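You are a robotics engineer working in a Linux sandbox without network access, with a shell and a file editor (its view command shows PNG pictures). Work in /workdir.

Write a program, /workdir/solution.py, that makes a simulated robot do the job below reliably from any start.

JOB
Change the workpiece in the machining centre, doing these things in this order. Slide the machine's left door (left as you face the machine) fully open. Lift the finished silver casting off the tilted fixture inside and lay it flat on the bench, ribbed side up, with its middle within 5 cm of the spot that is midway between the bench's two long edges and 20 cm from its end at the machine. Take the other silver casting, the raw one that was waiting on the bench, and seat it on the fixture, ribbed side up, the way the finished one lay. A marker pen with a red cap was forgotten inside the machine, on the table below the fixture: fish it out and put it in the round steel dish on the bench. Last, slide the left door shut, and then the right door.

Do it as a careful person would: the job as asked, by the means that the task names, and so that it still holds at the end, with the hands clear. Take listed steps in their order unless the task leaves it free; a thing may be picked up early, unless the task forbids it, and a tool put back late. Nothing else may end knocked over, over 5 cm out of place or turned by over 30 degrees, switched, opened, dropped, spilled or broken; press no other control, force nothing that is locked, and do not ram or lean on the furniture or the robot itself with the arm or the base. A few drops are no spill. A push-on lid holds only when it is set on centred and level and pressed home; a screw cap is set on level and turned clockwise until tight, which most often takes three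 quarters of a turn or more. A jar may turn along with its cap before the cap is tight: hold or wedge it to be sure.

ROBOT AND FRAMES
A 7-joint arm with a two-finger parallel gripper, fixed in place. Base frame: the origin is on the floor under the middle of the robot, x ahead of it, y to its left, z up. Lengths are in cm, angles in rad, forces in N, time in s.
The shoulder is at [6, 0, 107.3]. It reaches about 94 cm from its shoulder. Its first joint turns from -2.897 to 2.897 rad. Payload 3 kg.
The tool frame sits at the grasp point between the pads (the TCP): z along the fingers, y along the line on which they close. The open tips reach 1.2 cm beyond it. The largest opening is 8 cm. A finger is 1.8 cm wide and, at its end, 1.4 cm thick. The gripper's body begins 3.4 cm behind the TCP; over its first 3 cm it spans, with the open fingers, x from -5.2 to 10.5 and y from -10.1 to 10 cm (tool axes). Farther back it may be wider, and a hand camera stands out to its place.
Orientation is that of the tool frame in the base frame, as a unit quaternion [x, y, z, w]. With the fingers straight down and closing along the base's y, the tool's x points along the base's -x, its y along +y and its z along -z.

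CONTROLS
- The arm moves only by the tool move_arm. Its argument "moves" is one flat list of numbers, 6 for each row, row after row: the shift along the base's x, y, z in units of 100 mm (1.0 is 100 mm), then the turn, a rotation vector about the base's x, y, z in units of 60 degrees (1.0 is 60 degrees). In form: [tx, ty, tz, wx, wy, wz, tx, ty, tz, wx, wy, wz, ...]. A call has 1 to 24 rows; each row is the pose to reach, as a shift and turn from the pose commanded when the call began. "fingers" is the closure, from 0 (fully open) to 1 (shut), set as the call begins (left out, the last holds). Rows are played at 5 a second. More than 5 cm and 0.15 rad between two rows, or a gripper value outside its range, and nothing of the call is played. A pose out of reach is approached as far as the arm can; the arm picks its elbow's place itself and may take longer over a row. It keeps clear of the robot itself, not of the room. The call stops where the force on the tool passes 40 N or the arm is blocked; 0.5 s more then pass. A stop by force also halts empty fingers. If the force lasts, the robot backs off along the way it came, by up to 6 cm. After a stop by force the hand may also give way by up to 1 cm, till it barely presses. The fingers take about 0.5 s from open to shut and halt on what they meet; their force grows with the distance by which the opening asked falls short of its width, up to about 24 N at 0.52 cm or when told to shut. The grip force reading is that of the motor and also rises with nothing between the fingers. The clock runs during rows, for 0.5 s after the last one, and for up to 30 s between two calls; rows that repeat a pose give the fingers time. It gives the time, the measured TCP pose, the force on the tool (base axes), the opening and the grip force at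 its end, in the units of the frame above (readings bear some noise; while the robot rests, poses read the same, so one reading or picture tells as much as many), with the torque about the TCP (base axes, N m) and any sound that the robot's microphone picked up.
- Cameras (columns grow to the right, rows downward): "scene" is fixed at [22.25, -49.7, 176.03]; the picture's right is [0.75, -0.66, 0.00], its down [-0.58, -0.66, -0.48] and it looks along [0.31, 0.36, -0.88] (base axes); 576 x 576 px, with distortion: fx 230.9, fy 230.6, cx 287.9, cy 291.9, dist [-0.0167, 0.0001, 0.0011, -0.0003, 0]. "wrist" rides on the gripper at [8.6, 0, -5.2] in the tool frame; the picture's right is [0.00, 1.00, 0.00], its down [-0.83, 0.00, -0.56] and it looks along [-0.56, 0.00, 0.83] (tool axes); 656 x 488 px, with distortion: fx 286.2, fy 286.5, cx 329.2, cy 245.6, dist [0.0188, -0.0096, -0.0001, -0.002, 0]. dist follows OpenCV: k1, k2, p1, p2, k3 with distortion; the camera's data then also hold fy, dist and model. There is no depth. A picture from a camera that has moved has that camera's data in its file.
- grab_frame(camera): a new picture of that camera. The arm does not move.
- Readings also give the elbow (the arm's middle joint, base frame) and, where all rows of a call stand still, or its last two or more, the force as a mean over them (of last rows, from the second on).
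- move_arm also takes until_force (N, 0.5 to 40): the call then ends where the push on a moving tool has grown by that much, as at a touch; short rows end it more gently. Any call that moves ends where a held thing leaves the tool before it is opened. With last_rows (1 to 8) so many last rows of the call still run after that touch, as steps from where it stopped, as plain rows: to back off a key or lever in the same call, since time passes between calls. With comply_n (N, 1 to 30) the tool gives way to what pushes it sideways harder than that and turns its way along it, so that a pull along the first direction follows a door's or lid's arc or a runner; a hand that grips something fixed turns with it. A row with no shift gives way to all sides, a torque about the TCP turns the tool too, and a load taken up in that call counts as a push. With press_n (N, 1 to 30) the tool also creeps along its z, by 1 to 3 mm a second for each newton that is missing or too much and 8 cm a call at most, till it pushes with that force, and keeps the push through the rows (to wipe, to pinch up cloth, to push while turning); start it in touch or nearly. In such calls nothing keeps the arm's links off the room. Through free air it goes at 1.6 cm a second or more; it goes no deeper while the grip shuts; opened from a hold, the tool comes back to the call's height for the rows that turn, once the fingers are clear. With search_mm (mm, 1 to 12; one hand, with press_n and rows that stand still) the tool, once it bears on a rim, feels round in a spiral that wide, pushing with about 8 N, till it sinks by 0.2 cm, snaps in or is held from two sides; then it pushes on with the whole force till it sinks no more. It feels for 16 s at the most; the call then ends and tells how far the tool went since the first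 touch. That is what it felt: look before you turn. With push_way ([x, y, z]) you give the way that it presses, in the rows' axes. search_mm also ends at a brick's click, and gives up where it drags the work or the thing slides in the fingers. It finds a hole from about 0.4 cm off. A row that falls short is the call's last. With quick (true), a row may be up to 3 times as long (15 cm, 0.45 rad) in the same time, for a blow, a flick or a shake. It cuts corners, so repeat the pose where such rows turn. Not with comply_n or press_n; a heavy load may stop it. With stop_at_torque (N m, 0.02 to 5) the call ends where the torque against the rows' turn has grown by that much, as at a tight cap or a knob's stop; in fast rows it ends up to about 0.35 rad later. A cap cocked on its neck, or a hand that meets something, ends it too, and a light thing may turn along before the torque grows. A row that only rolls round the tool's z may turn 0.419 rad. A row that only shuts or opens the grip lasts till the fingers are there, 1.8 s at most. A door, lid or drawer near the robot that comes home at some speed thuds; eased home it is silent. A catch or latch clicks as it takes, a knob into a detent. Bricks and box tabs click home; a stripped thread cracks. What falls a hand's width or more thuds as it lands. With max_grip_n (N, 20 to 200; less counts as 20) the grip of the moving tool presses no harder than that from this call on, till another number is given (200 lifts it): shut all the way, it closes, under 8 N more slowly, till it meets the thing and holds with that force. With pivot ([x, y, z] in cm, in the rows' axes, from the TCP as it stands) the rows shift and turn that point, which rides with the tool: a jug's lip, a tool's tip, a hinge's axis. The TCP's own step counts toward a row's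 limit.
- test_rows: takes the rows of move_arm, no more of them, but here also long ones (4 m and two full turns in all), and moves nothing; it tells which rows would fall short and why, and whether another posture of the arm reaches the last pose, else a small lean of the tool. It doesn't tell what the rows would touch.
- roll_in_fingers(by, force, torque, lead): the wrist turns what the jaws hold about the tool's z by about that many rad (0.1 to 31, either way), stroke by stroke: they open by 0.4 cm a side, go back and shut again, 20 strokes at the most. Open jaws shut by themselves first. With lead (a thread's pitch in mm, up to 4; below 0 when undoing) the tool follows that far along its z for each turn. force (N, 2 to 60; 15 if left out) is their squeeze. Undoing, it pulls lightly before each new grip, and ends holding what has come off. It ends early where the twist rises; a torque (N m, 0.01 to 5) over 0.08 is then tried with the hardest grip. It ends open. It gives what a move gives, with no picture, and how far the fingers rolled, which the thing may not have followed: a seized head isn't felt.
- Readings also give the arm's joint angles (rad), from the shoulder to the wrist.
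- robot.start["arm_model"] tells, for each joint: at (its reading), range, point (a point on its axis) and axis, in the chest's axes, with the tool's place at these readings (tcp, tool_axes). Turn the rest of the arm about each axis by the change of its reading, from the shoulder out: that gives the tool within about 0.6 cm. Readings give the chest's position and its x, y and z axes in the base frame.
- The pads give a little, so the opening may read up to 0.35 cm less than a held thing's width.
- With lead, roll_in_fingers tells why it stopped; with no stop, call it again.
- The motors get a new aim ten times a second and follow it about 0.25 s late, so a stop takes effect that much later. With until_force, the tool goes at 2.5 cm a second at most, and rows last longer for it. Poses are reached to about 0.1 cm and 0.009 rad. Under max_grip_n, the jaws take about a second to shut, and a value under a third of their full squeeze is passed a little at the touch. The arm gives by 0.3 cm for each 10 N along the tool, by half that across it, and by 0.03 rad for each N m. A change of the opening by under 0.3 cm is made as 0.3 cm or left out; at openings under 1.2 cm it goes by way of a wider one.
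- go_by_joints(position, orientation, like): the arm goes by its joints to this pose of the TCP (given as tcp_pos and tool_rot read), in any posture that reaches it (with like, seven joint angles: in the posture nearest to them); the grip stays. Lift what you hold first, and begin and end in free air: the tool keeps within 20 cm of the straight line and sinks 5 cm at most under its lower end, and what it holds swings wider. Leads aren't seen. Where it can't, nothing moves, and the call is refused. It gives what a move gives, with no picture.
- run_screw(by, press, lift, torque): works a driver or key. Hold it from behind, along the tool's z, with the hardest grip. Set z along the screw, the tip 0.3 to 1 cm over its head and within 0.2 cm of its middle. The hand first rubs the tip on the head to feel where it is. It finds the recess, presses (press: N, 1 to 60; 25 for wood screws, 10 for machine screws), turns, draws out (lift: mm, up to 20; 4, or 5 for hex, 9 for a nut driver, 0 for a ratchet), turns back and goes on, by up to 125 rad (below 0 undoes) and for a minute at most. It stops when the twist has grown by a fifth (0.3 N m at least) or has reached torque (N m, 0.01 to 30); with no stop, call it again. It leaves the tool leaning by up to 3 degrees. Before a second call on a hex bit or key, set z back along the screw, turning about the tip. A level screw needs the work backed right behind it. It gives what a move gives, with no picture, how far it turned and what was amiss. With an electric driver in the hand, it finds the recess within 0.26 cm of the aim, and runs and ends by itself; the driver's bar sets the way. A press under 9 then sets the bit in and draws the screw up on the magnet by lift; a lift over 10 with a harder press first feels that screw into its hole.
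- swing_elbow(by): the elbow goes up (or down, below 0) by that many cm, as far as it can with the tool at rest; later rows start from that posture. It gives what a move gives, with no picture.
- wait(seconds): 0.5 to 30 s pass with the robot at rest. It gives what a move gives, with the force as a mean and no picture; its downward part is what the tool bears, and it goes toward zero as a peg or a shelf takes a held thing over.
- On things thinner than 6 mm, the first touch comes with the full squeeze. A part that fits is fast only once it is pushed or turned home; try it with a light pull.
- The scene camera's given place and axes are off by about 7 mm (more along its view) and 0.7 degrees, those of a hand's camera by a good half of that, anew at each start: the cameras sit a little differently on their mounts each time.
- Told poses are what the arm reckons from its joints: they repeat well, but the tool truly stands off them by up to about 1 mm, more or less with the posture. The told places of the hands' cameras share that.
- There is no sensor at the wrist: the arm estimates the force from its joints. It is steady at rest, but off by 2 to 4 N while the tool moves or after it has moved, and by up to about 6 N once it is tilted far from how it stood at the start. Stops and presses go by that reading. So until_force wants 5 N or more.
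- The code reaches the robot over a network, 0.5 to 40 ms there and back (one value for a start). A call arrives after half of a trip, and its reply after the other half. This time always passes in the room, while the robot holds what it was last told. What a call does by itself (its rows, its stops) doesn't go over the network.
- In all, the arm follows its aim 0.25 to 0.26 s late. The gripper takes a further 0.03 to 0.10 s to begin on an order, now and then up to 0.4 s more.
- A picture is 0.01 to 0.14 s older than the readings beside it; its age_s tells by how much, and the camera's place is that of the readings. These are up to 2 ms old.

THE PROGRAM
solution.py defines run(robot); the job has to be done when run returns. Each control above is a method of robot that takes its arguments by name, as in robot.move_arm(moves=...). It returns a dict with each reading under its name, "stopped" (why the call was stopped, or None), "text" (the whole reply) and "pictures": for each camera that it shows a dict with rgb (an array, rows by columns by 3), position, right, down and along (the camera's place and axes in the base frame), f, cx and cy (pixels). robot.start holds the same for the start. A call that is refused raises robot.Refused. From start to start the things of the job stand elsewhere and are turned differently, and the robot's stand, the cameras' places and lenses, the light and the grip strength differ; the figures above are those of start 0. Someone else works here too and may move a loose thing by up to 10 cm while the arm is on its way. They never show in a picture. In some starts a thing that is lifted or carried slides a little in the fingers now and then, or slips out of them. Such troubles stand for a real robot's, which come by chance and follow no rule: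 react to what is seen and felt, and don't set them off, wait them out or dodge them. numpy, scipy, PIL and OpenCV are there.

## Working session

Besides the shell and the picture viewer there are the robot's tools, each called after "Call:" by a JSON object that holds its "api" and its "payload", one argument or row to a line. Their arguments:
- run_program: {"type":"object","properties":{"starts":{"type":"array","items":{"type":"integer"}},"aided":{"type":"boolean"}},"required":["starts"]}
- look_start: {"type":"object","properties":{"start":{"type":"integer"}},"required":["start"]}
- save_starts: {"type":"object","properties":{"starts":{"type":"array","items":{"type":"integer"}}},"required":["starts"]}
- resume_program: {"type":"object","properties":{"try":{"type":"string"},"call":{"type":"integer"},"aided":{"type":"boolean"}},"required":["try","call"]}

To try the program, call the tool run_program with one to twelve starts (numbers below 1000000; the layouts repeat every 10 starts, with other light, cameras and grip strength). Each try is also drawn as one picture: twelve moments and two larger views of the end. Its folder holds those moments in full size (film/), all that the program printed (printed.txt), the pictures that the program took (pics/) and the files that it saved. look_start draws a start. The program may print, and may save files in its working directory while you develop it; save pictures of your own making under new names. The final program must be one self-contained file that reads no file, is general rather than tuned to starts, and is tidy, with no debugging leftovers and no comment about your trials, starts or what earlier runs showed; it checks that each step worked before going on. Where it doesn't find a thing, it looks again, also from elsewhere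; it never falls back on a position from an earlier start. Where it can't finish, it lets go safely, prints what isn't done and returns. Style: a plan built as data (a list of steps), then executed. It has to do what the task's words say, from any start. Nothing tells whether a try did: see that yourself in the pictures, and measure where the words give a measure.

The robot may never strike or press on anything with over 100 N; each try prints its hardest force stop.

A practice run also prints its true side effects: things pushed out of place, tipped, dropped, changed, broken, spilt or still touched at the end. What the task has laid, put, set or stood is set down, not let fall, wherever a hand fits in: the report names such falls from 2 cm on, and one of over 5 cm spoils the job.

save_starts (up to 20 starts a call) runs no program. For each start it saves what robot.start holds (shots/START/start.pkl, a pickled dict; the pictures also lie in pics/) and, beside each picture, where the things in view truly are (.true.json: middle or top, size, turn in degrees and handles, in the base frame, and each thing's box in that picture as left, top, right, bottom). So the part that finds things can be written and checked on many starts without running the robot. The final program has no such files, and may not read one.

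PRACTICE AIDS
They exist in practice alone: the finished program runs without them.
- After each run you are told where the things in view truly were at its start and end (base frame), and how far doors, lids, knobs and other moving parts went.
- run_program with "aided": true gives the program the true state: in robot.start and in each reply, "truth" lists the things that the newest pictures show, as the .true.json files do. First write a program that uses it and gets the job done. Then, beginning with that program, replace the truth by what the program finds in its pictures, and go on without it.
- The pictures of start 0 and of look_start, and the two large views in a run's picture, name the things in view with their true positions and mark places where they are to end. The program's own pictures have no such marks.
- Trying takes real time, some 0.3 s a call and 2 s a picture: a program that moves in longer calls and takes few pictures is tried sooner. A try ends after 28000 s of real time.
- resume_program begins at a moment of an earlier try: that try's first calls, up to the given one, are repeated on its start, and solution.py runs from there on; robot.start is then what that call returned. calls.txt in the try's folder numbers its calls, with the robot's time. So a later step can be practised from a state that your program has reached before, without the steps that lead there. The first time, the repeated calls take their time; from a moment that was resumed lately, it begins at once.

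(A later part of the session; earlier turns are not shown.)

View /workdir/v/a.png

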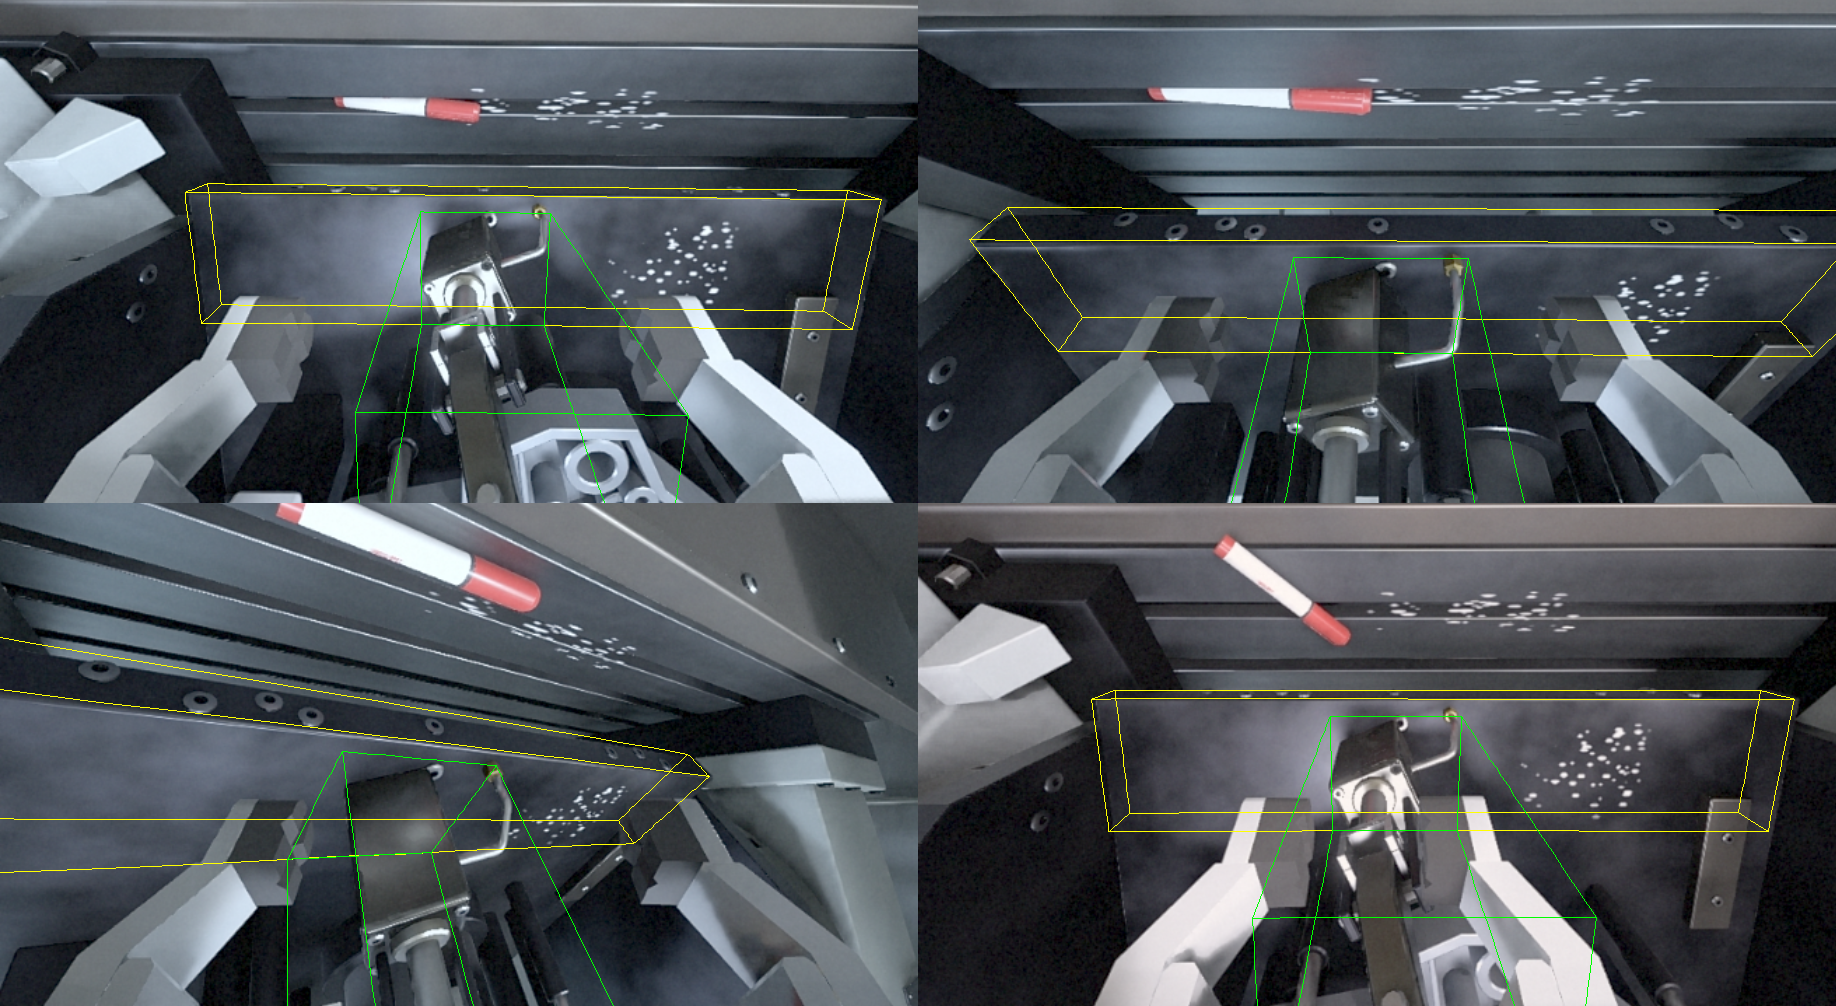

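```bash
cd /workdir; wc -l src/*.py; cat src/g_job.py
```

```text
  111 src/a_geometry.py
  160 src/b_vision.py
  104 src/c_casting.py
   75 src/d_machine.py
  124 src/e_bench.py
  158 src/f_arm.py
  733 src/g_job.py
 1465 total

# ------------------------------------------------------------------- the job

FINISHED, RAW, PEN = "finished casting", "raw casting", "pen"
FRONT, PORCH, OVER_BENCH = (-6, -19, 145), (-12, 22, 135), (-33, 38, 112)  # in the machine's frame
BEFORE_FIXTURE = (22, 12, 144)
LOOK_ROUND = (-45, -20, -70, 10, -100)  # headings from the shoulder
SURVEY_VIEWS = [((-8, -21, 150), 0), ((5, -25, 150), 35), ((5, -21, 150), -35)]  # eye, roll
BENCH_VIEWS = [((-41, 24, 130), (-38, 58, 72)), ((-54, 22, 126), (-42, 56, 72))]  # eye, target
TABLE_VIEWS = [((11, 0, 122), (32, 0, 93)), ((10, 2, 108), (36, 2, 93)),
               ((8, 16, 122), (30, 12, 93)), ((6, -8, 124), (28, -10, 93))]
RING_GRIPS = [hand([2.54, -1.41, 0.9], yaw) for yaw in (264.5, 84.5)]  # astride the bore's wall
RING_WALL, RING_OPENING, PEN_WIDTH = (0.9, 1.65), 2.6, (1.3, 2.3)
CLAMP_CLEARANCE, LEAST_ROOM = 9.7, 0.3
HOVER = 4.6  # how high over the bench a casting is turned flat
SAG = 0.9  # how far the arm gives when it takes up a casting's weight
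ALL_ROUND = span(-180, 177, 3)
PEN_GRIPS = [(2.2, 58), (4.0, 38), (5.2, 15)]  # how far off its middle, how askew at most
WAYS_TO_PEN = [  # shifts from a grip: down before the fixture, then level in under it
    np.array([(-run, 0, 12), (-run, 0, 7), (-run, 0, 2.6), (0, 0, 2.6)]) for run in (3, 6, 9, 12)]
NARROW_OPENING = 3.2
FINGERTIPS = [(x, y * (NARROW_OPENING / 2 + 1.4), 0)
              for x, y in ((-0.9, -1), (0.9, -1), (0.9, 1), (-0.9, 1))]
HAND_OUTLINE = [(-5.45, 1.6), (-3.3, 6), (-1.8, 10.5), (1.8, 10.5), (3.3, 6)]  # half, in tool axes
HAND_POINTS = np.vstack([
    [(x, side * y, z) for x, y in HAND_OUTLINE for side in (-1, 1) for z in span(-10, -3.4, 0.66)],
    apply(CAMERA, shifts((-1.5, 1.5), span(-2.1, 2.1, 0.7), (-2.3, 0))[:, :3, 3]),
    *[circle(0, 0, z, 5.5, 2.5)[:, :3] for z in span(-30, -10, 2.5)]])


def require(condition, problem):
    if not condition:
        raise StepFailed(problem)


def within(value, limits):
    return limits[0] <= value <= limits[1]


def alike(A, B, distance, angle):
    return np.all(np.less(gap(A, B), (distance, angle)))


def raised(T, height):
    return shift(z=height) @ T


def leaned_into_reach(T):
    """A tool pose, tipped outward as far as it takes for the arm to reach it."""
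    axis = toward(bearing(T[:3, 3]) - 90)
    for lean in np.radians(span(0, 30, 2)):
        leaned = pose(T[:3, 3], Rotation.from_rotvec(lean * axis).as_matrix() @ T[:3, :3])
        if reachable(leaned):
            return leaned
    raise StepFailed("a place on the bench is out of reach")


def way_to_handle(grip):
    """Poses that lead to a grip on a door's handle, the last stretch along the fingers."""
    return [raised(backed(grip, 6), 5), backed(grip, 4)]


def room_on_way(points, way):
    return room_in_machine(np.vstack([points + step for step in [0, *way]]))


def pen_grips(pen):
    """The grips that the hand has room for, in the machine's frame: merit, pose, angle and way."""
    options = []
    yaws, pitches = span(-50, 50, 5), (25, 30, 35)
    for yaw, pitch, (back, most_askew) in itertools.product(yaws, pitches, PEN_GRIPS):
        along = pen[:3, 0] * np.sign(pen[:3, 0] @ toward(yaw) + 1e-9)
        askew = abs(wrap(heading(along) - yaw))
        grip = hand(pen[:3, 3] - back * along + [0, 0, 0.75], yaw, pitch)
        far_end = grip[:3, 3] + (PEN_LENGTH / 2 + back) * toward(yaw) - [0, 0, 0.75]
        points = np.vstack([apply(grip, HAND_POINTS), far_end])
        for way in WAYS_TO_PEN if askew <= most_askew else ():
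            room = room_on_way(points, way)
            merit = min(room, 1.4) - (askew / 40) ** 2 - 0.2 * back + 0.04 * way[0, 0]
            options += [(merit, grip, askew, way)] if room > LEAST_ROOM else []
    return options


def fingers_clear(pen, place):
    """Whether the open fingers, pointing straight into the machine, miss the pen at a place."""
    axis = pen[:2, 3] + span(-0.45, 0.45, 0.03)[:, None] * PEN_LENGTH * pen[:2, 0]
    beyond = np.abs(np.abs(axis - place[:2] - [0.2, 0]) - [0, 4.7]) - [1.1, 0.7]
    return np.linalg.norm(np.maximum(beyond, 0), axis=1).min() > PEN_RADIUS + 0.1


def pen_catch(pen):
    """The pose and the opening with which to catch a pen that the hand has no room to grip.

    The open fingers pinch a pen that points inward; the shut ones go behind one that lies across.
    """
    middle, inward = pen[:3, 3] + [0, 0, 0.75], pen[:3, 0] * np.sign(pen[0, 0])
    pinches = [middle - back * inward + [0, aside, 0]
               for back in span(2, 7.2, 0.1) for aside in span(-2.7, 2.7, 0.3)]
    pinches.sort(key=lambda place: np.linalg.norm(place - middle))
    catches = [(p, OPENING) for p in pinches if inward[0] > 0.5 and fingers_clear(pen, p)]
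    catches += [(middle + side * PEN_LENGTH / 2 * inward + [depth, 0, 0], 0)
                for depth in span(0.4, 2.4, 0.2)[::-1] for side in (-1, 1)]
    for place, opening in catches:
        T = hand(place, 0, SEAT_TILT)
        if room_on_way(apply(T, HAND_POINTS), WAYS_TO_PEN[-1]) > LEAST_ROOM:
            return T, opening
    raise StepFailed("the hand has no room at the pen")


def last_push(T, place):
    """The shift that brings a casting near enough to a place, if it is not so yet."""
    way = (place - T[:3, 3]) * [1, 1, 0]
    return way - 1.8 * unit(way) if np.linalg.norm(way) > 2.8 else np.zeros(3)


class Job:
    """What has been seen so far, and the actions and checks that the plan is made of."""

    def __init__(self, robot):
        self.arm = Arm(robot)
        self.machine = self.seat = self.bench = self.dish = None
        self.fixture_views = []
        self.sharpness = 0.0  # the share of a casting's edges that this camera shows
        self.doors = {LEFT: SHUT, RIGHT: OPEN}  # where to look for them first
        self.things = {}  # where the castings and the pen were last seen or left
        self.carried = self.held = None  # what is in the fingers, and its pose in the tool frame
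        self.placed = set()  # the things that were last set down, and not let slip
        self.vacated = None  # where the raw casting lay
        self.trail = []  # the way back out of a tight place

    # Getting about

    def at(self, point):
        return apply(self.machine, point)

    def local(self, T):
        return inverse(self.machine) @ T

    def is_in_machine(self, T):
        return self.local(T)[0, 3] > 0

    def on_edge(self, place):
        """The hand lying level, so that the held casting hangs on the finger in its bore."""
        roll = -90 * np.sign(apply(self.held, [*BORE, 0])[1])
        return hand(place, bearing(place) - 72, 97, roll)

    def on_edge_over(self, T):
        return self.on_edge([*T[:2, 3], BENCH_TOP + 30])

    def station(self, point, like=None):
        """The hand at a point of the machine's frame: upright, turned like a pose, or on edge."""
        place = self.at(point)
        if self.carried in (FINISHED, RAW):
            return self.on_edge(place)
        return hand(place, bearing(place) - (0 if like is None else wrist_turn(like)))

    def travel(self, T):
        """Move through free air, going round the front of the robot with the elbow up."""
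        start, end = self.local(self.arm.tool)[1, 3], self.local(T)[1, 3]
        for point in (FRONT, PORCH, OVER_BENCH)[::1 if start < end else -1]:
            if min(start, end) + 6 < point[1] < max(start, end) - 2:
                self.arm.move(self.station(point, like=T))
                self.arm.raise_elbow()
        self.arm.move(T)

    def go_in(self, *poses, step=3.0):
        for T in poses:
            self.trail.append(self.arm.tool)
            self.arm.move(T, step=step)

    def go_out(self, step=3.0, keep=0):
        while len(self.trail) > keep:
            self.arm.move(self.trail[-1], step=step)
            self.trail.pop()

    def look_from(self, eye, target, roll=0.0):
        self.travel(viewpoint(eye, target, roll))
        return self.arm.look()

    def convincing(self, quality):
        return quality > 0.72 * self.sharpness

    # Holding things

    def take_hold(self, name, T):
        self.carried, self.held = name, inverse(self.arm.tool) @ T
        self.placed.discard(name)
        self.arm.top_step = FREE_STEP if name == PEN else LOADED_STEP

    def release(self, opening):
        self.arm.set_jaws(opening)
        self.placed.add(self.carried)
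        self.lose_hold()

    def lose_hold(self):
        self.things[self.carried] = self.arm.tool @ self.held
        self.carried = self.held = None
        self.arm.top_step = FREE_STEP

    def carrying(self, T):
        """The tool pose that has the held thing at a pose."""
        return T @ inverse(self.held)

    def see_in_fingers(self):
        """Measure how the held thing now sits in the grip."""
        view, tool = self.arm.look(), self.arm.tool
        require(self.arm.squeezes, f"the {self.carried} is no longer in the fingers")
        if self.carried == PEN:
            T = pen_in_fingers(view, tool, self.held)
        else:
            T, quality = casting_in_fingers(view, tool, self.held)
            require(self.convincing(quality), "the casting in the fingers could not be made out")
        self.held = inverse(tool) @ T
        return view

    # The machine and its doors

    def spot_machine(self):
        """The machine's rough frame, from a look round with the arm drawn in."""
        self.arm.stand_up()
        for way in LOOK_ROUND:
            middle = np.append((SHOULDER + 78 * toward(way))[:2], SEAT[2, 3])
            view = self.arm.look_from(viewpoint(SHOULDER + 15 * toward(way) + [0, 0, 43], middle))
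            rough, _ = search_casting(view, middle, 33, SEAT_TILT, way - 90 + span(-45, 45, 3))
            casting, quality = casting_near(view, rough, 1.0)
            if quality > 0.33:
                return machine_under(casting)
        raise StepFailed("no casting was seen on the fixture")

    def survey_machine(self, views):
        machine, mount_error, quality = survey(views, self.machine)
        require(quality > 0.3, "the views of the fixture do not agree")
        self.machine, self.arm.mount_error = machine, mount_error
        self.seat = self.things[FINISHED] = machine @ SEAT
        return quality

    def find_machine(self):
        self.arm.set_jaws(OPENING)
        self.machine = self.spot_machine()
        self.trail = [self.arm.tool]
        views = [self.arm.look_from(viewpoint(self.at(eye), self.at(SEAT[:3, 3]), roll))
                 for eye, roll in SURVEY_VIEWS]
        self.sharpness, self.fixture_views = self.survey_machine(views), views
        self.go_out()
        self.arm.stand_up()

    def machine_is_found(self):
        return self.seat is not None

    def handle_grip(self, side, slid):
        """The hand turns with the door, to keep clear of what stands beside the opening."""
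        return self.machine @ hand([0, handle_y(side, slid), 136.5], side * 0.85 * slid, 58)

    def see_door(self, side):
        """Look for a door until it is seen from straight before its handle."""
        for guess in (self.doors[side], OPEN / 2, SHUT, OPEN):
            for _ in range(2):
                grip = self.handle_grip(side, guess)
                eye = grip[:3, 3] - 22 * toward(heading(grip[:3, 2])) + [0, 0, 6]
                slid, score = find_door(self.look_from(eye, grip[:3, 3] - [0, 0, 5]),
                                        self.machine, side)
                if score > 0.3 and abs(slid - guess) < 3:
                    self.doors[side] = slid
                    return slid
                guess = np.clip(slid, SHUT, OPEN)
        raise StepFailed("the door's handle was not found")

    def slide_door(self, side, end):
        """Take a door's handle loosely between the fingers and ease it up to its stop."""
        arm, slid = self.arm, self.see_door(side)
        way = 1 if end == OPEN else -1
        arm.raise_elbow()
        arm.set_jaws(5.5)
        clear, before = way_to_handle(self.handle_grip(side, slid))
        arm.move(clear)
        self.go_in(before, self.handle_grip(side, slid), step=2)
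        try:
            arm.set_jaws(2 * HANDLE_RADIUS + 0.7)
            if abs(end - slid) > 2:
                arm.move(self.handle_grip(side, end - 0.6 * way), step=1.1)
            arm.feel(self.handle_grip(side, end + 1.3 * way), 20, step=0.08)
        finally:
            self.trail = way_to_handle(arm.tool)
            self.doors[side] = abs(self.local(arm.tool)[1, 3]) - handle_y(LEFT, SHUT)
            arm.set_jaws(5.5)
        self.go_out()

    def door_is(self, side, end):
        return abs(self.see_door(side) - end) < 0.8

    # The bench

    def find_bench(self):
        for eye, target in BENCH_VIEWS:
            view = self.look_from(self.at(eye), self.at(target))
            bench, score = find_bench(view, self.machine @ BENCH_FROM_MACHINE)
            if score > 0.25:
                self.bench = bench
                self.see_casting_on_bench(RAW, view)
                self.see_dish(view)
                return

    def bench_is_found(self):
        return self.dish is not None

    def is_over_bench(self, T):
        x, y, _ = apply(inverse(self.bench), T[:3, 3])
        return x < 0 and abs(y) < BENCH_WIDTH / 2

    def bench_views(self, last_seen, first=None):
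        """Pictures to look for a thing in: the one at hand, one from close by, then wide ones."""
        if first is not None:
            yield first
        if last_seen is not None and self.is_over_bench(last_seen):
            place = np.append(last_seen[:2, 3], BENCH_TOP + 2)
            eye = SHOULDER + np.clip(radius(place) - 22, 40, 62) * toward(bearing(place))
            yield self.look_from(np.append(eye[:2], BENCH_TOP + 37), place)
        for eye, target in BENCH_VIEWS:
            yield self.look_from(self.at(eye), self.at(target))

    def castings_beside(self, name):
        """The castings on the bench, other than the one named."""
        return [T for other, T in self.things.items()
                if other not in (name, PEN, self.carried) and self.is_over_bench(T)]

    def see_casting_on_bench(self, name, view=None):
        middle = apply(self.bench, [-45, -10, HALF_THICKNESS])
        for view in self.bench_views(self.things.get(name), view):
            rough, _ = search_casting(view, middle, 48, 0, ALL_ROUND, self.castings_beside(name))
            T, quality = casting_near(view, rough, 1.0)
            if self.convincing(quality):
                self.things[name] = T
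                return T
        raise StepFailed(f"the {name} was not found on the bench")

    def see_dish(self, view=None):
        for view in self.bench_views(self.dish, view):
            dish, score = find_dish(view, self.bench, self.castings_beside(None))
< truncated lines 348-399 >
...ve
        if self.carried:
            before = self.station(BEFORE_FIXTURE)
        return [self.station(PORCH, like=T), before, above]

    def take_off_fixture(self, name):
        arm, grip = self.arm, RING_GRIPS[0]
        casting = self.seat if self.fixture_views else self.see_casting_on_fixture(name)
        arm.set_jaws(RING_OPENING)
        porch, *way = self.way_to_fixture(casting @ grip)
        self.travel(porch)
        arm.raise_elbow()
        self.go_in(*way)
        if self.fixture_views:
            views, self.fixture_views = self.fixture_views + [arm.look()], []
            self.survey_machine(views)
        self.grip_casting(name, grip)
        self.lift_casting(self.seat @ shift(z=5))
        self.trail = self.way_to_fixture(self.carrying(self.seat))
        self.go_out()

    def draw_nearer(self, name):
        """Hook the shut fingers into a casting's bore, or a nearer pocket, and draw it in."""
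        arm, casting = self.arm, self.things[name]
        bore = apply(casting, [*BORE, 1.4])
        out = toward(bearing(bore))
        place = bore - 1.8 * out if radius(bore) < 87 else min(apply(casting, POCKETS), key=radius)
        hook = leaned_into_reach(hand(place, bearing(bore) + 180))
        distance = max(radius(apply(casting, RING_GRIPS[0][:3, 3])) - 76.5, 2) + 1.2
        arm.set_jaws(0)
        self.travel(raised(hook, 8))
        require(alike(self.see_casting_below(name), casting, 1.2, 5), f"the {name} has moved")
        self.trail = [arm.tool]
        require(not arm.feel(hook, 10), "the fingers did not go into the casting")
        arm.move(pose(-distance * out) @ hook, step=0.8)
        arm.move(pose(out) @ arm.tool, step=1)
        self.trail = [raised(arm.tool, 10)]
        self.go_out()

    def take_off_bench(self, name):
        for _ in range(4):
            casting = self.see_casting_on_bench(name)
            grips = [G for G in RING_GRIPS if reachable(backed(casting @ G, -0.5))]
            if grips:
                break
            self.draw_nearer(name)
        require(grips, f"the {name} lies out of reach")
        self.arm.set_jaws(RING_OPENING)
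        self.travel(backed(casting @ grips[0], 9))
        self.grip_casting(name, grips[0])
        self.vacated = self.things[name]
        self.lift_casting(raised(self.vacated, 3))
        self.trail = [self.on_edge_over(self.arm.tool), raised(self.arm.tool, 7)]
        self.go_out()

    def take_casting(self, name):
        if self.carried:
            return
        if self.is_in_machine(self.things[name]):
            self.take_off_fixture(name)
        else:
            self.take_off_bench(name)

    # Setting the castings down

    def landing(self, place):
        """Where to lay the held casting: near a place, within reach and clear of the rest."""
        others, now, options = self.castings_beside(None), self.arm.tool @ self.held, []
        along = turn("z", bearing(place))
        for short, aside, yaw in itertools.product(span(0, 9, 0.5), (-2, 0, 2), span(150, 230, 10)):
            T = flat(place + apply(along, [-short, aside, 0]), bearing(place) + yaw)
            if reachable(raised(self.carrying(T), -0.5)):
                room = min(room_beside(apply(pose(push) @ T, RIM), others, self.dish)
                           for push in ([0, 0, 0], last_push(T, place)))
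                cost = math.hypot(short, aside) + 0.01 * gap(now, T)[1] + 0.03 * abs(yaw - 185)
                options += [(cost - 2 * min(room, 3), T)] if room > LEAST_ROOM else []
        require(options, "the place on the bench is not free or out of reach")
        return min(options, key=lambda option: option[0])[1]

    def lay_on_bench(self, place):
        """Lay the held casting flat. If that is short of the place, the open fingers push it on."""
        arm = self.arm
        self.travel(self.on_edge_over(self.carrying(self.landing(place))))
        self.see_in_fingers()
        low = raised(self.carrying(self.landing(place)), HOVER)
        self.go_in(raised(between(arm.tool, low, 0.5), 4), low)
        self.see_in_fingers()
        casting = self.landing(place)
        down, push = self.carrying(casting), last_push(casting, place)
        arm.move(raised(down, HOVER), step=1.5)
        arm.feel(raised(down, -0.6), 17, step=0.2)
        require(arm.tool[2, 3] < down[2, 3] + 1.0, "the casting met something above the bench")
        self.release(RING_OPENING)
        self.trail = [raised(down, 14)]
        if push.any():
            arm.move(raised(arm.tool, 0.4), step=1)
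            end = pose(push) @ arm.tool
            end[2, 3] = (casting @ RING_GRIPS[0])[2, 3] + 1.2
            arm.move(leaned_into_reach(end), step=0.4)
        arm.move(raised(arm.tool, 3), step=1)
        self.go_out()

    def seat_casting(self):
        """Lower the held casting between the guide pins, measuring it afresh on the way."""
        arm = self.arm
        self.travel(self.station(PORCH, like=self.carrying(self.seat)))
        arm.raise_elbow()
        self.see_in_fingers()
        self.go_in(*self.way_to_fixture(self.carrying(self.seat))[1:])
        self.see_in_fingers()
        self.go_in(self.carrying(self.seat @ shift(y=0.05, z=5)), step=1.5)
        self.see_in_fingers()
        for _ in range(3):
            arm.move(self.carrying(self.seat @ shift(y=0.05, z=4.5)), step=1)
            arm.feel(self.carrying(self.seat @ shift(z=-0.7)), 28, step=0.3)
            self.see_in_fingers()
            if alike(arm.tool @ self.held, self.seat, 0.7, 4):
                self.release(RING_OPENING)
                arm.move(backed(arm.tool, 3), step=1)
                self.trail = self.way_to_fixture(backed(arm.tool, -3))
                return self.go_out()
            self.lift_casting(self.seat @ shift(z=4))
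        raise StepFailed("the casting did not go down onto its seat")

    def unload(self):
        self.take_casting(FINISHED)
        self.lay_on_bench(apply(self.bench, SPOT))

    def finished_lies_on_spot(self):
        if FINISHED not in self.placed:
            return False
        T = self.see_casting_on_bench(FINISHED)
        return np.linalg.norm(T[:3, 3] - apply(self.bench, SPOT)) < 4.2 and T[2, 2] > 0.998

    def load(self):
        self.take_casting(RAW)
        self.seat_casting()

    def raw_is_seated(self):
        if RAW not in self.placed:
            return False
        return alike(self.see_casting_on_fixture(RAW), self.seat, 0.6, 1.8)

    # The pen

    def see_pen_on_table(self):
        self.travel(self.station((-12, 0, 130)))
        self.trail = [self.arm.tool]
        for eye, target in TABLE_VIEWS:
            view = self.arm.look_from(viewpoint(self.at(eye), self.at(target)))
            pen, score = find_pen(view, TABLE_TOP + PEN_RADIUS)
            if score > 0.9:
                return pen
        raise StepFailed("the pen was not found")

    def see_pen_ahead(self):
        pen, score = find_pen(self.arm.look(), TABLE_TOP + PEN_RADIUS)
        require(score > 0.9, "the pen is not where it was seen")
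        return pen

    def lower_fingers(self, grip, way):
        """From the start of a way, bring the fingers in under the fixture and down."""
        self.go_in(*[self.machine @ pose(step) @ grip for step in way[2:]], step=1.2)
        self.trail.append(self.arm.tool)
        self.arm.feel(self.machine @ grip, 10)

    def bring_pen_into_line(self, askew):
        for width in span(2.5, 3 + askew / 20, 0.4)[::-1]:
            self.arm.set_jaws(width)

    def draw_pen_out(self, pen):
        """Catch the pen, draw it toward the door and away from the rotary drive, and let go."""
        arm, way = self.arm, WAYS_TO_PEN[-1]
        catch, opening = pen_catch(pen)
        arm.move(self.machine @ pose(way[0]) @ catch, step=2)
        arm.set_jaws(opening)
        self.lower_fingers(catch, way)
        if opening:
            self.bring_pen_into_line(askew=60)
            arm.set_jaws(0)
        x, y, _ = catch[:3, 3]
        aside = max(np.clip(pen[1, 3] - y, -1.5, 1.5), -9 - y)
        drawn = shift(max(29 - x, -4), aside) @ self.local(arm.tool)
        arm.feel(self.machine @ drawn, 15, step=0.3)
        arm.set_jaws(opening / 2)
        self.trail[-2:] = [self.machine @ raised(drawn, 3)]
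        self.go_out(step=1.2, keep=2)
        arm.set_jaws(OPENING)

    def take_pen_off_table(self):
        """Grip the pen. One that lies too deep or askew is first brought round by the fingers."""
        arm, pen = self.arm, self.see_pen_on_table()
        self.trail.append(arm.tool)
        for _ in range(10):
            arm.set_jaws(OPENING)
            options = pen_grips(self.local(pen))
            if not options:
                self.draw_pen_out(self.local(pen))
                pen = self.see_pen_ahead()
                continue
            _, grip, askew, way = max(options, key=lambda option: option[0])
            arm.move(self.machine @ pose(way[0]) @ grip, step=2)
            expected, pen = pen, self.see_pen_ahead()
            if not alike(pen, expected, 1.2, 8):
                continue
            self.lower_fingers(pose(self.local(pen - expected)[:3, 3]) @ grip, way)
            self.bring_pen_into_line(askew)
            if askew <= 25:
                return self.grip_pen(pen)
            arm.set_jaws(5.0)
            self.go_out(step=1.2, keep=2)
            pen = self.see_pen_ahead()
        raise StepFailed("the pen did not come into line with the hand")

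    def grip_pen(self, pen):
        """Shut the fingers, which bring the pen into line, and come away with it."""
        arm = self.arm
        require(within(arm.set_jaws(0), PEN_WIDTH), "the fingers missed the pen")
        axis = np.cross(arm.tool[:3, 1], [0, 0, 1])
        middle = arm.tool[:3, 3] + axis * (axis @ (pen - arm.tool)[:3, 3])
        self.take_hold(PEN, flat([*middle[:2], pen[2, 3]], heading(axis)))
        self.go_out(step=1.5, keep=2)
        self.go_out()

    def see_pen_on_bench(self):
        for view in self.bench_views(self.things[PEN]):
            pen, score = find_pen(view, BENCH_TOP + PEN_RADIUS)
            if score > 0.9 and self.is_over_bench(pen):
                return pen
        return None

    def take_pen_off_bench(self, pen):
        """Grip the pen from above, at the place along it where the fingers have most room."""
        grips = [pen @ hand([x, 0, 0.75], yaw) for x in span(-3.5, 1, 0.5) for yaw in (0, 180)]
        options = [(room_beside(apply(T, FINGERTIPS), self.castings_beside(PEN), self.dish), T)
                   for T in grips if reachable(T) and reachable(raised(T, 10))]
        room, grip = max(options, key=lambda option: option[0], default=(-np.inf, None))
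        require(room > 0, "the fingers cannot get at the pen on the bench")
        self.arm.set_jaws(NARROW_OPENING)
        self.travel(raised(grip, 10))
        self.go_in(raised(grip, 5))
        self.arm.feel(grip, 10)
        self.grip_pen(pen)

    def take_pen(self):
        """The pen is on the machine's table, unless it has got away over the bench."""
        pen = self.see_pen_on_bench() if PEN in self.things else None
        if pen is None:
            self.take_pen_off_table()
        else:
            self.take_pen_off_bench(pen)

    def laying_pen(self, place):
        """The tool pose that has the held pen level at a place, pointing along the bench."""
        return self.carrying(flat(place, heading(-np.sign(self.held[0, 0]) * self.bench[:3, 0])))

    def lay_pen(self, place):
        self.go_in(raised(self.laying_pen(place), 2), step=2)
        self.arm.feel(self.laying_pen(place), 8)
        self.release(self.arm.jaws + 1.2)
        self.go_out(step=1.5)

    def put_pen_away(self):
        if not self.carried:
            self.take_pen()
        self.see_dish()
        self.see_in_fingers()
        self.travel(raised(self.laying_pen(apply(self.dish, ON_SWARF)), 9))
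        self.dish, score = dish_near(self.see_in_fingers(), self.dish)
        require(score > 0.33, "the dish is not where it was seen")
        self.lay_pen(apply(self.dish, ON_SWARF))

    def pen_is_in_dish(self):
        if self.carried or PEN not in self.things:
            return False
        pen, score = find_pen(self.see_dish(), BENCH_TOP + DISH_HEIGHT)
        return score > 0.5 and np.linalg.norm((pen - self.dish)[:2, 3]) < 3.5

    # After trouble

    def recover(self):
        """Back out to free air, leaving the fingers shut only on a thing that they carry."""
        self.arm.rest()
        if self.carried and not self.arm.squeezes:
            self.lose_hold()
        if self.arm.squeezes and not self.carried:
            self.arm.set_jaws(self.arm.jaws + 1.5)
        self.go_out(step=1.5)

    def let_go_safely(self):
        """Set down what is held where it came from, or on the bench where room has been made."""
        self.recover()
        if self.carried == FINISHED and self.vacated is None:
            self.seat_casting()
        elif self.carried == PEN:
            place = np.append(self.vacated[:2, 3], BENCH_TOP + PEN_RADIUS + 1)
            self.travel(raised(self.laying_pen(place), 15))
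            self.lay_pen(place)
        elif self.carried:
            self.lay_on_bench(self.vacated[:3, 3])


Step = collections.namedtuple("Step", "what act check arguments", defaults=[()])

PLAN = [
    Step("find the machine", Job.find_machine, Job.machine_is_found),
    Step("open the left door", Job.slide_door, Job.door_is, (LEFT, OPEN)),
    Step("find the bench, the raw casting and the dish", Job.find_bench, Job.bench_is_found),
    Step("lay the finished casting on the bench", Job.unload, Job.finished_lies_on_spot),
    Step("seat the raw casting on the fixture", Job.load, Job.raw_is_seated),
    Step("put the pen in the dish", Job.put_pen_away, Job.pen_is_in_dish),
    Step("shut the left door", Job.slide_door, Job.door_is, (LEFT, SHUT)),
    Step("shut the right door", Job.slide_door, Job.door_is, (RIGHT, SHUT)),
]
TRIES = 8


def perform(job, step, troubles):
    """Do a step until its check holds. Tells whether it came to that."""
    for attempt in range(TRIES):
        try:
            if attempt:
                job.recover()
                if step.check(job, *step.arguments):
                    return True
            step.act(job, *step.arguments)
            require(step.check(job, *step.arguments), "the check after it did not hold")
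            return True
        except troubles as trouble:
            print(f"Trouble with '{step.what}': {trouble}")
    return False


def run(robot):
    job, troubles = Job(robot), (StepFailed, robot.Refused)
    for index, step in enumerate(PLAN):
        if not perform(job, step, troubles):
            try:
                job.let_go_safely()
            except troubles as trouble:
                print(f"Trouble with letting go: {trouble}")
            print("Not done:", "; ".join(left.what for left in PLAN[index:]) + ".")
            return
    print("The job is done.")
```

```bash
cd /workdir; cat src/a_geometry.py src/f_arm.py
```

```text
"""Change the workpiece in the machining centre.

The job is the list of steps in PLAN, at the end of this file. Lengths are in cm
and poses are 4 x 4 matrices. The program knows the shapes of the machine and of
the castings; where anything stands is measured with the cameras.
"""
import collections
import itertools
import math

import cv2
import numpy as np
from scipy.ndimage import maximum_filter
from scipy.optimize import least_squares
from scipy.spatial.transform import Rotation


class StepFailed(Exception):
    """A step could not be finished."""


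# ------------------------------------------------------------------ geometry

def unit(v):
    v = np.asarray(v, float)
    return v / np.linalg.norm(v, axis=-1, keepdims=True)


def pose(position, rotation=np.eye(3)):
    T = np.eye(4)
    T[:3, :3], T[:3, 3] = rotation, position
    return T


def shift(x=0.0, y=0.0, z=0.0):
    return pose([x, y, z])


def turn(axis, degrees):
    return pose([0, 0, 0], Rotation.from_euler(axis, degrees, degrees=True).as_matrix())


def twist(six):
    """The pose given by a shift and a rotation vector."""
    return pose(six[:3], Rotation.from_rotvec(six[3:]).as_matrix())


def inverse(T):
    return np.linalg.inv(T)


def apply(T, points):
    return np.asarray(points, float) @ T[:3, :3].T + T[:3, 3]


def rotation_between(A, B):
    return Rotation.from_matrix(B[:3, :3] @ A[:3, :3].T).as_rotvec()


def gap(A, B):
    """Distance (cm) and angle (degrees) between two poses."""
    return (np.linalg.norm(B[:3, 3] - A[:3, 3]),
            math.degrees(np.linalg.norm(rotation_between(A, B))))


def heading(v):
    return math.degrees(math.atan2(v[1], v[0]))


def toward(degrees):
    return np.array([math.cos(math.radians(degrees)), math.sin(math.radians(degrees)), 0.0])


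def wrap(degrees):
    return (degrees + 180) % 360 - 180


def flat(position, yaw):
    return pose(position) @ turn("z", yaw)


def hand(position, yaw, pitch=0.0, roll=0.0):
    """Tool pose: fingers pitched from straight down toward yaw, camera behind them."""
    return flat(position, yaw) @ turn("y", 180 - pitch) @ turn("z", roll)


def backed(T, distance):
    return T @ shift(z=-distance)


def span(low, high, step):
    return np.arange(low, high + step / 2, step)


def shifts(xs, ys, zs=(0.0,)):
    poses = np.tile(np.eye(4), (len(xs) * len(ys) * len(zs), 1, 1))
    poses[:, :3, 3] = list(itertools.product(xs, ys, zs))
    return poses


def turns(axis, angles):
    return np.array([turn(axis, a) for a in angles])


def combine(*sets):
    """All products of one pose from each set."""
    poses = np.eye(4)[None]
    for more in sets:
        poses = (poses[:, None] @ np.reshape(more, (1, -1, 4, 4))).reshape(-1, 4, 4)
    return poses


# ------------------------------------------------------------------- the arm
# A mast stands behind its left shoulder, where the elbow would go with the hand near the doors.

SHOULDER = np.array([6.0, 0.0, 107.3])
OPENING = 8.0
WRIST = (0, 0, -20.7)  # in the tool frame
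CAMERA = pose([8.6, 0, -5.2]) @ turn("y", -34.2) @ turn("z", 90)  # in the tool frame
ROWS_PER_CALL, RAMP = 24, 5
FREE_STEP, LOADED_STEP = 4.0, 2.4  # cm a row at most


def bearing(position):
    """The heading of a place as seen from the shoulder."""
    return heading(np.asarray(position) - SHOULDER)


def radius(position):
    return np.linalg.norm((np.asarray(position) - SHOULDER)[:2])


def lean_and_yaw(T):
    """A tool pose's lean from straight down, and its yaw on the turn that the wrist can make."""
    axis = np.cross([0, 0, -1.0], T[:3, 2]) + 1e-12
    lean = unit(axis) * math.acos(np.clip(-T[2, 2], -1, 1))
    yaw = heading(Rotation.from_rotvec(-lean).apply(-T[:3, 0]))
    return lean, bearing(T[:3, 3]) + 43 - wrap(bearing(T[:3, 3]) - yaw + 43)


def wrist_turn(T):
    """About what the last joint reads at a pose, in degrees."""
    return bearing(T[:3, 3]) - lean_and_yaw(T)[1]


def stretch(T):
    """Distance from the shoulder to the wrist; the arm is straight at 71.9 cm."""
    joint = apply(T, WRIST) - SHOULDER
    along = joint @ T[:3, 2]
    return math.hypot(along, math.sqrt(joint @ joint - along ** 2) - 8.8)


def reachable(T):
    return stretch(T) < 71.1 and -192 < wrist_turn(T) < 100


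def viewpoint(eye, target, roll=0.0):
    """The tool pose that shows a target, above the fingers, to a camera at eye."""
    ray = unit(np.asarray(target, float) - eye)
    T = hand([0, 0, 0], heading(ray), math.degrees(math.acos(-ray[2])) - 24)
    T = twist(np.r_[0, 0, 0, ray * math.radians(roll)]) @ T
    return pose(eye - apply(T, CAMERA[:3, 3])) @ T


def between(A, B, t):
    """The pose a share t of the way from A to B."""
    (lean_a, yaw_a), (lean_b, yaw_b) = lean_and_yaw(A), lean_and_yaw(B)
    place, lean = A[:3, 3] + t * (B[:3, 3] - A[:3, 3]), lean_a + t * (lean_b - lean_a)
    return twist(np.r_[place, lean]) @ hand([0, 0, 0], yaw_a + t * (yaw_b - yaw_a))


def rows_needed(A, B, step):
    """How many rows lead from A to B at step cm, and a like turn, a row."""
    angle = 8 * math.radians(gap(A, between(A, B, 1 / 8))[1])
    return max(gap(A, B)[0] / step, angle / min(0.125, 0.04 * step))


def eased(count):
    """Shares of a way, row by row, that start and end slowly."""
    speeds = np.minimum(1, np.minimum(np.arange(1, count + 1), np.arange(count, 0, -1)) / RAMP)
    return np.cumsum(speeds) / speeds.sum()


class Arm:
    """The robot's controls, in poses."""

    def __init__(self, robot):
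        self.robot = robot
        self.reading = robot.start
        self.mount_error = np.zeros(6)
        self.top_step = FREE_STEP

    @property
    def tool(self):
        rotation = Rotation.from_quat(self.reading["tool_rot"])
        return pose(self.reading["tcp_pos"], rotation.as_matrix())

    @property
    def jaws(self):
        return self.reading["gripper_width"]

    @property
    def squeezes(self):
        return self.jaws > 0.6 and self.reading["grasp_force"] > 8

    def play(self, rows, **options):
        start, moves = self.tool, []
        for T in rows:
            moves += [*(T[:3, 3] - start[:3, 3]) / 10, *rotation_between(start, T) * 3 / math.pi]
        self.reading = self.robot.move_arm(moves=[float(v) for v in moves], **options)
        stopped = self.reading["stopped"]
        if stopped and "robot's body" in stopped:
            self.reading = self.robot.swing_elbow(by=-4)  # down is away from the mast
        return stopped

    def move(self, target, step=4.0):
        """Move smoothly through free air and check that the hand got there."""
        step = min(step, self.top_step)
        calls = math.ceil(rows_needed(self.tool, target, step) / (ROWS_PER_CALL - RAMP) + 1e-6)
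        for left in range(calls, 0, -1):
            start, end = self.tool, between(self.tool, target, 1 / left)
            count = min(math.ceil(rows_needed(start, end, step)) + RAMP - 1, ROWS_PER_CALL)
            stopped = self.play([between(start, end, t) for t in eased(count)])
            distance, angle = gap(self.tool, end)
            if stopped or distance > 1.8 or angle > 5:
                raise StepFailed(stopped or "the arm fell short of a pose")

    def feel(self, target, force, step=0.4):
        """Move slowly, up to a touch. Tells whether there was one."""
        start = self.tool
        count = int(np.clip(math.ceil(rows_needed(start, target, step)), 1, ROWS_PER_CALL))
        rows = [between(start, target, (i + 1) / count) for i in range(count)]
        return bool(self.play(rows, until_force=force))

    def set_jaws(self, width):
        self.reading = self.robot.move_arm(moves=[0.0] * 18, fingers=float(1 - width / OPENING))
        return self.jaws

    def rest(self):
        self.reading = self.robot.wait(seconds=0.5)

    def look(self):
        """A picture from the hand's camera, with the arm at rest."""
        self.rest()
        picture = self.robot.grab_frame(camera="wrist")["pictures"]["wrist"]
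        return View(picture, self.jaws).corrected(self.mount_error)

    def look_from(self, T):
        self.move(T)
        return self.look()

    def raise_elbow(self):
        """With the hand in free air, bring the elbow up by steps, but not toward the mast."""
        for _ in range(5):
            joints, change = np.array(self.reading["joint angles"]), np.zeros(7)
            change[0] = max(math.radians(bearing(apply(self.tool, WRIST))), 0) - joints[0]
            change[2] = -joints[2]
            if np.abs(change).max() < 0.4:
                return
            like = joints + change * min(1, 0.8 / np.abs(change).max())
            self.reading = self.robot.go_by_joints(
                position=self.reading["tcp_pos"], orientation=self.reading["tool_rot"],
                like=like.tolist())

    def stand_up(self):
        """Draw the arm in and face ahead, so tall that the elbow passes inside the mast."""
        for way in (bearing(self.tool[:3, 3]), 10):
            self.move(hand(SHOULDER + 22 * toward(way) + [0, 0, 40], way))
        self.raise_elbow()
```

```bash
cd /workdir; cat src/d_machine.py
```

```text
# --------------------------------------------------------------- the machine
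# Its frame lies on the floor, midway between the handles of the shut doors,
# with x into the machine and y to the left.

SEAT_TILT = 35.0
SEAT = shift(49.2, 8.05, 125.5) @ turn("z", -90) @ turn("x", SEAT_TILT)
MOUNT_SPREAD = np.array([0.5, 0.5, 0.5, 0.007, 0.007, 0.007])
LEFT, RIGHT = 1, -1
SHUT, OPEN = 0.0, 44.8
HANDLE_RADIUS = 1.1
DOOR_EDGES = [(4.4, -5.8), (4.7, -3.8), (5.6, 9.1)]  # about the handle, y away from the other door
TABLE_TOP = 92.0
PLATE = shift(36.9, 6.0, 100.5) @ turn("y", -SEAT_TILT)
OBSTACLES = [  # boxes: frame, lowest corner, highest corner
    (PLATE, (0, -29, -3), (60, 29, 0)),  # the fixture's plate
    (PLATE, (1.5, -9.5, 0), (12, 1.5, 21)),  # its front clamp
    (np.eye(4), (24.8, -50, 80), (90, 50, TABLE_TOP - 0.6)),  # the table, by its front ledge
    (np.eye(4), (5, -50, 70), (24.8, 50, 86)),  # the way cover
    (np.eye(4), (12.5, -60, 80), (90, -22.8, 134)),  # the rotary drive
    (np.eye(4), (29.4, -60, 80), (90, -21.6, 97.1)),  # its base
    (np.eye(4), (27.2, 36, 80), (90, 60, 134))]  # its tailstock


def machine_under(casting):
    """The machine's frame, given the casting on its fixture."""
    return flat([*casting[:2, 3], 0], heading(casting[:3, 0]) + 90) @ shift(*-SEAT[:2, 3])


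def survey(views, machine):
    """Fit the machine's frame and the hand camera's mount to views of the seated casting."""
    def unpack(x):
        for view in views:
            view.corrected(x[:6] * MOUNT_SPREAD)
        askew = twist(np.r_[0, 0, x[6] * 0.05, x[7:9] * 0.003, 0])
        return pose([x[9], x[10], 0]) @ machine @ turn("z", x[11]) @ SEAT @ askew

    def misfit(x):
        casting = unpack(x)
        errors = np.concatenate([view.misfit(casting, m) for view, m in zip(views, measured)])
        return np.r_[np.sign(errors) * np.sqrt(np.log1p((errors / 0.5) ** 2)) / 3, x[:9]]

    x, fits = np.zeros(12), [casting_near(view, machine @ SEAT, 2.5)[0] for view in views]
    for _ in range(3):
        measured = [view.measure(T, CASTING, 2.0) for view, T in zip(views, fits)]
        x = least_squares(misfit, x).x
        fits = [unpack(x)] * len(views)
    quality = min(view.share(fits[0], m, 0.7) for view, m in zip(views, measured))
    return machine_under(fits[0]), x[:6] * MOUNT_SPREAD, quality


def handle_y(side, slid):
    return side * (6.0 + slid)


def find_door(view, machine, side):
    """How far a door is slid open, and how well the picture bears that out."""
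    flank = HANDLE_RADIUS * toward(heading(machine[:3, :3].T @ view.place[:3, 2]) + 90)[:2]
    uprights = [flank, -flank, *[(x, side * y) for x, y in DOOR_EDGES]]
    shape = np.vstack([line((*xy, 121), (*xy, 137), 0.5) for xy in uprights])
    slides = span(SHUT - 1.5, OPEN + 1.5, 0.05)
    scores = view.match(combine(machine, shifts([0], handle_y(side, slides))), shape, 1.5)
    return slides[scores.argmax()], scores.max()


def room_in_machine(points):
    """The least distance from points, given in the machine's frame, to what stands inside it."""
    room = np.inf
    for frame, low, high in OBSTACLES:
        local = apply(inverse(frame), points)
        beyond = np.maximum(np.subtract(low, local), np.subtract(local, high))
        distance = np.linalg.norm(np.maximum(beyond, 0), axis=1) + np.minimum(beyond.max(axis=1), 0)
        room = min(room, distance.min())
    return room
```

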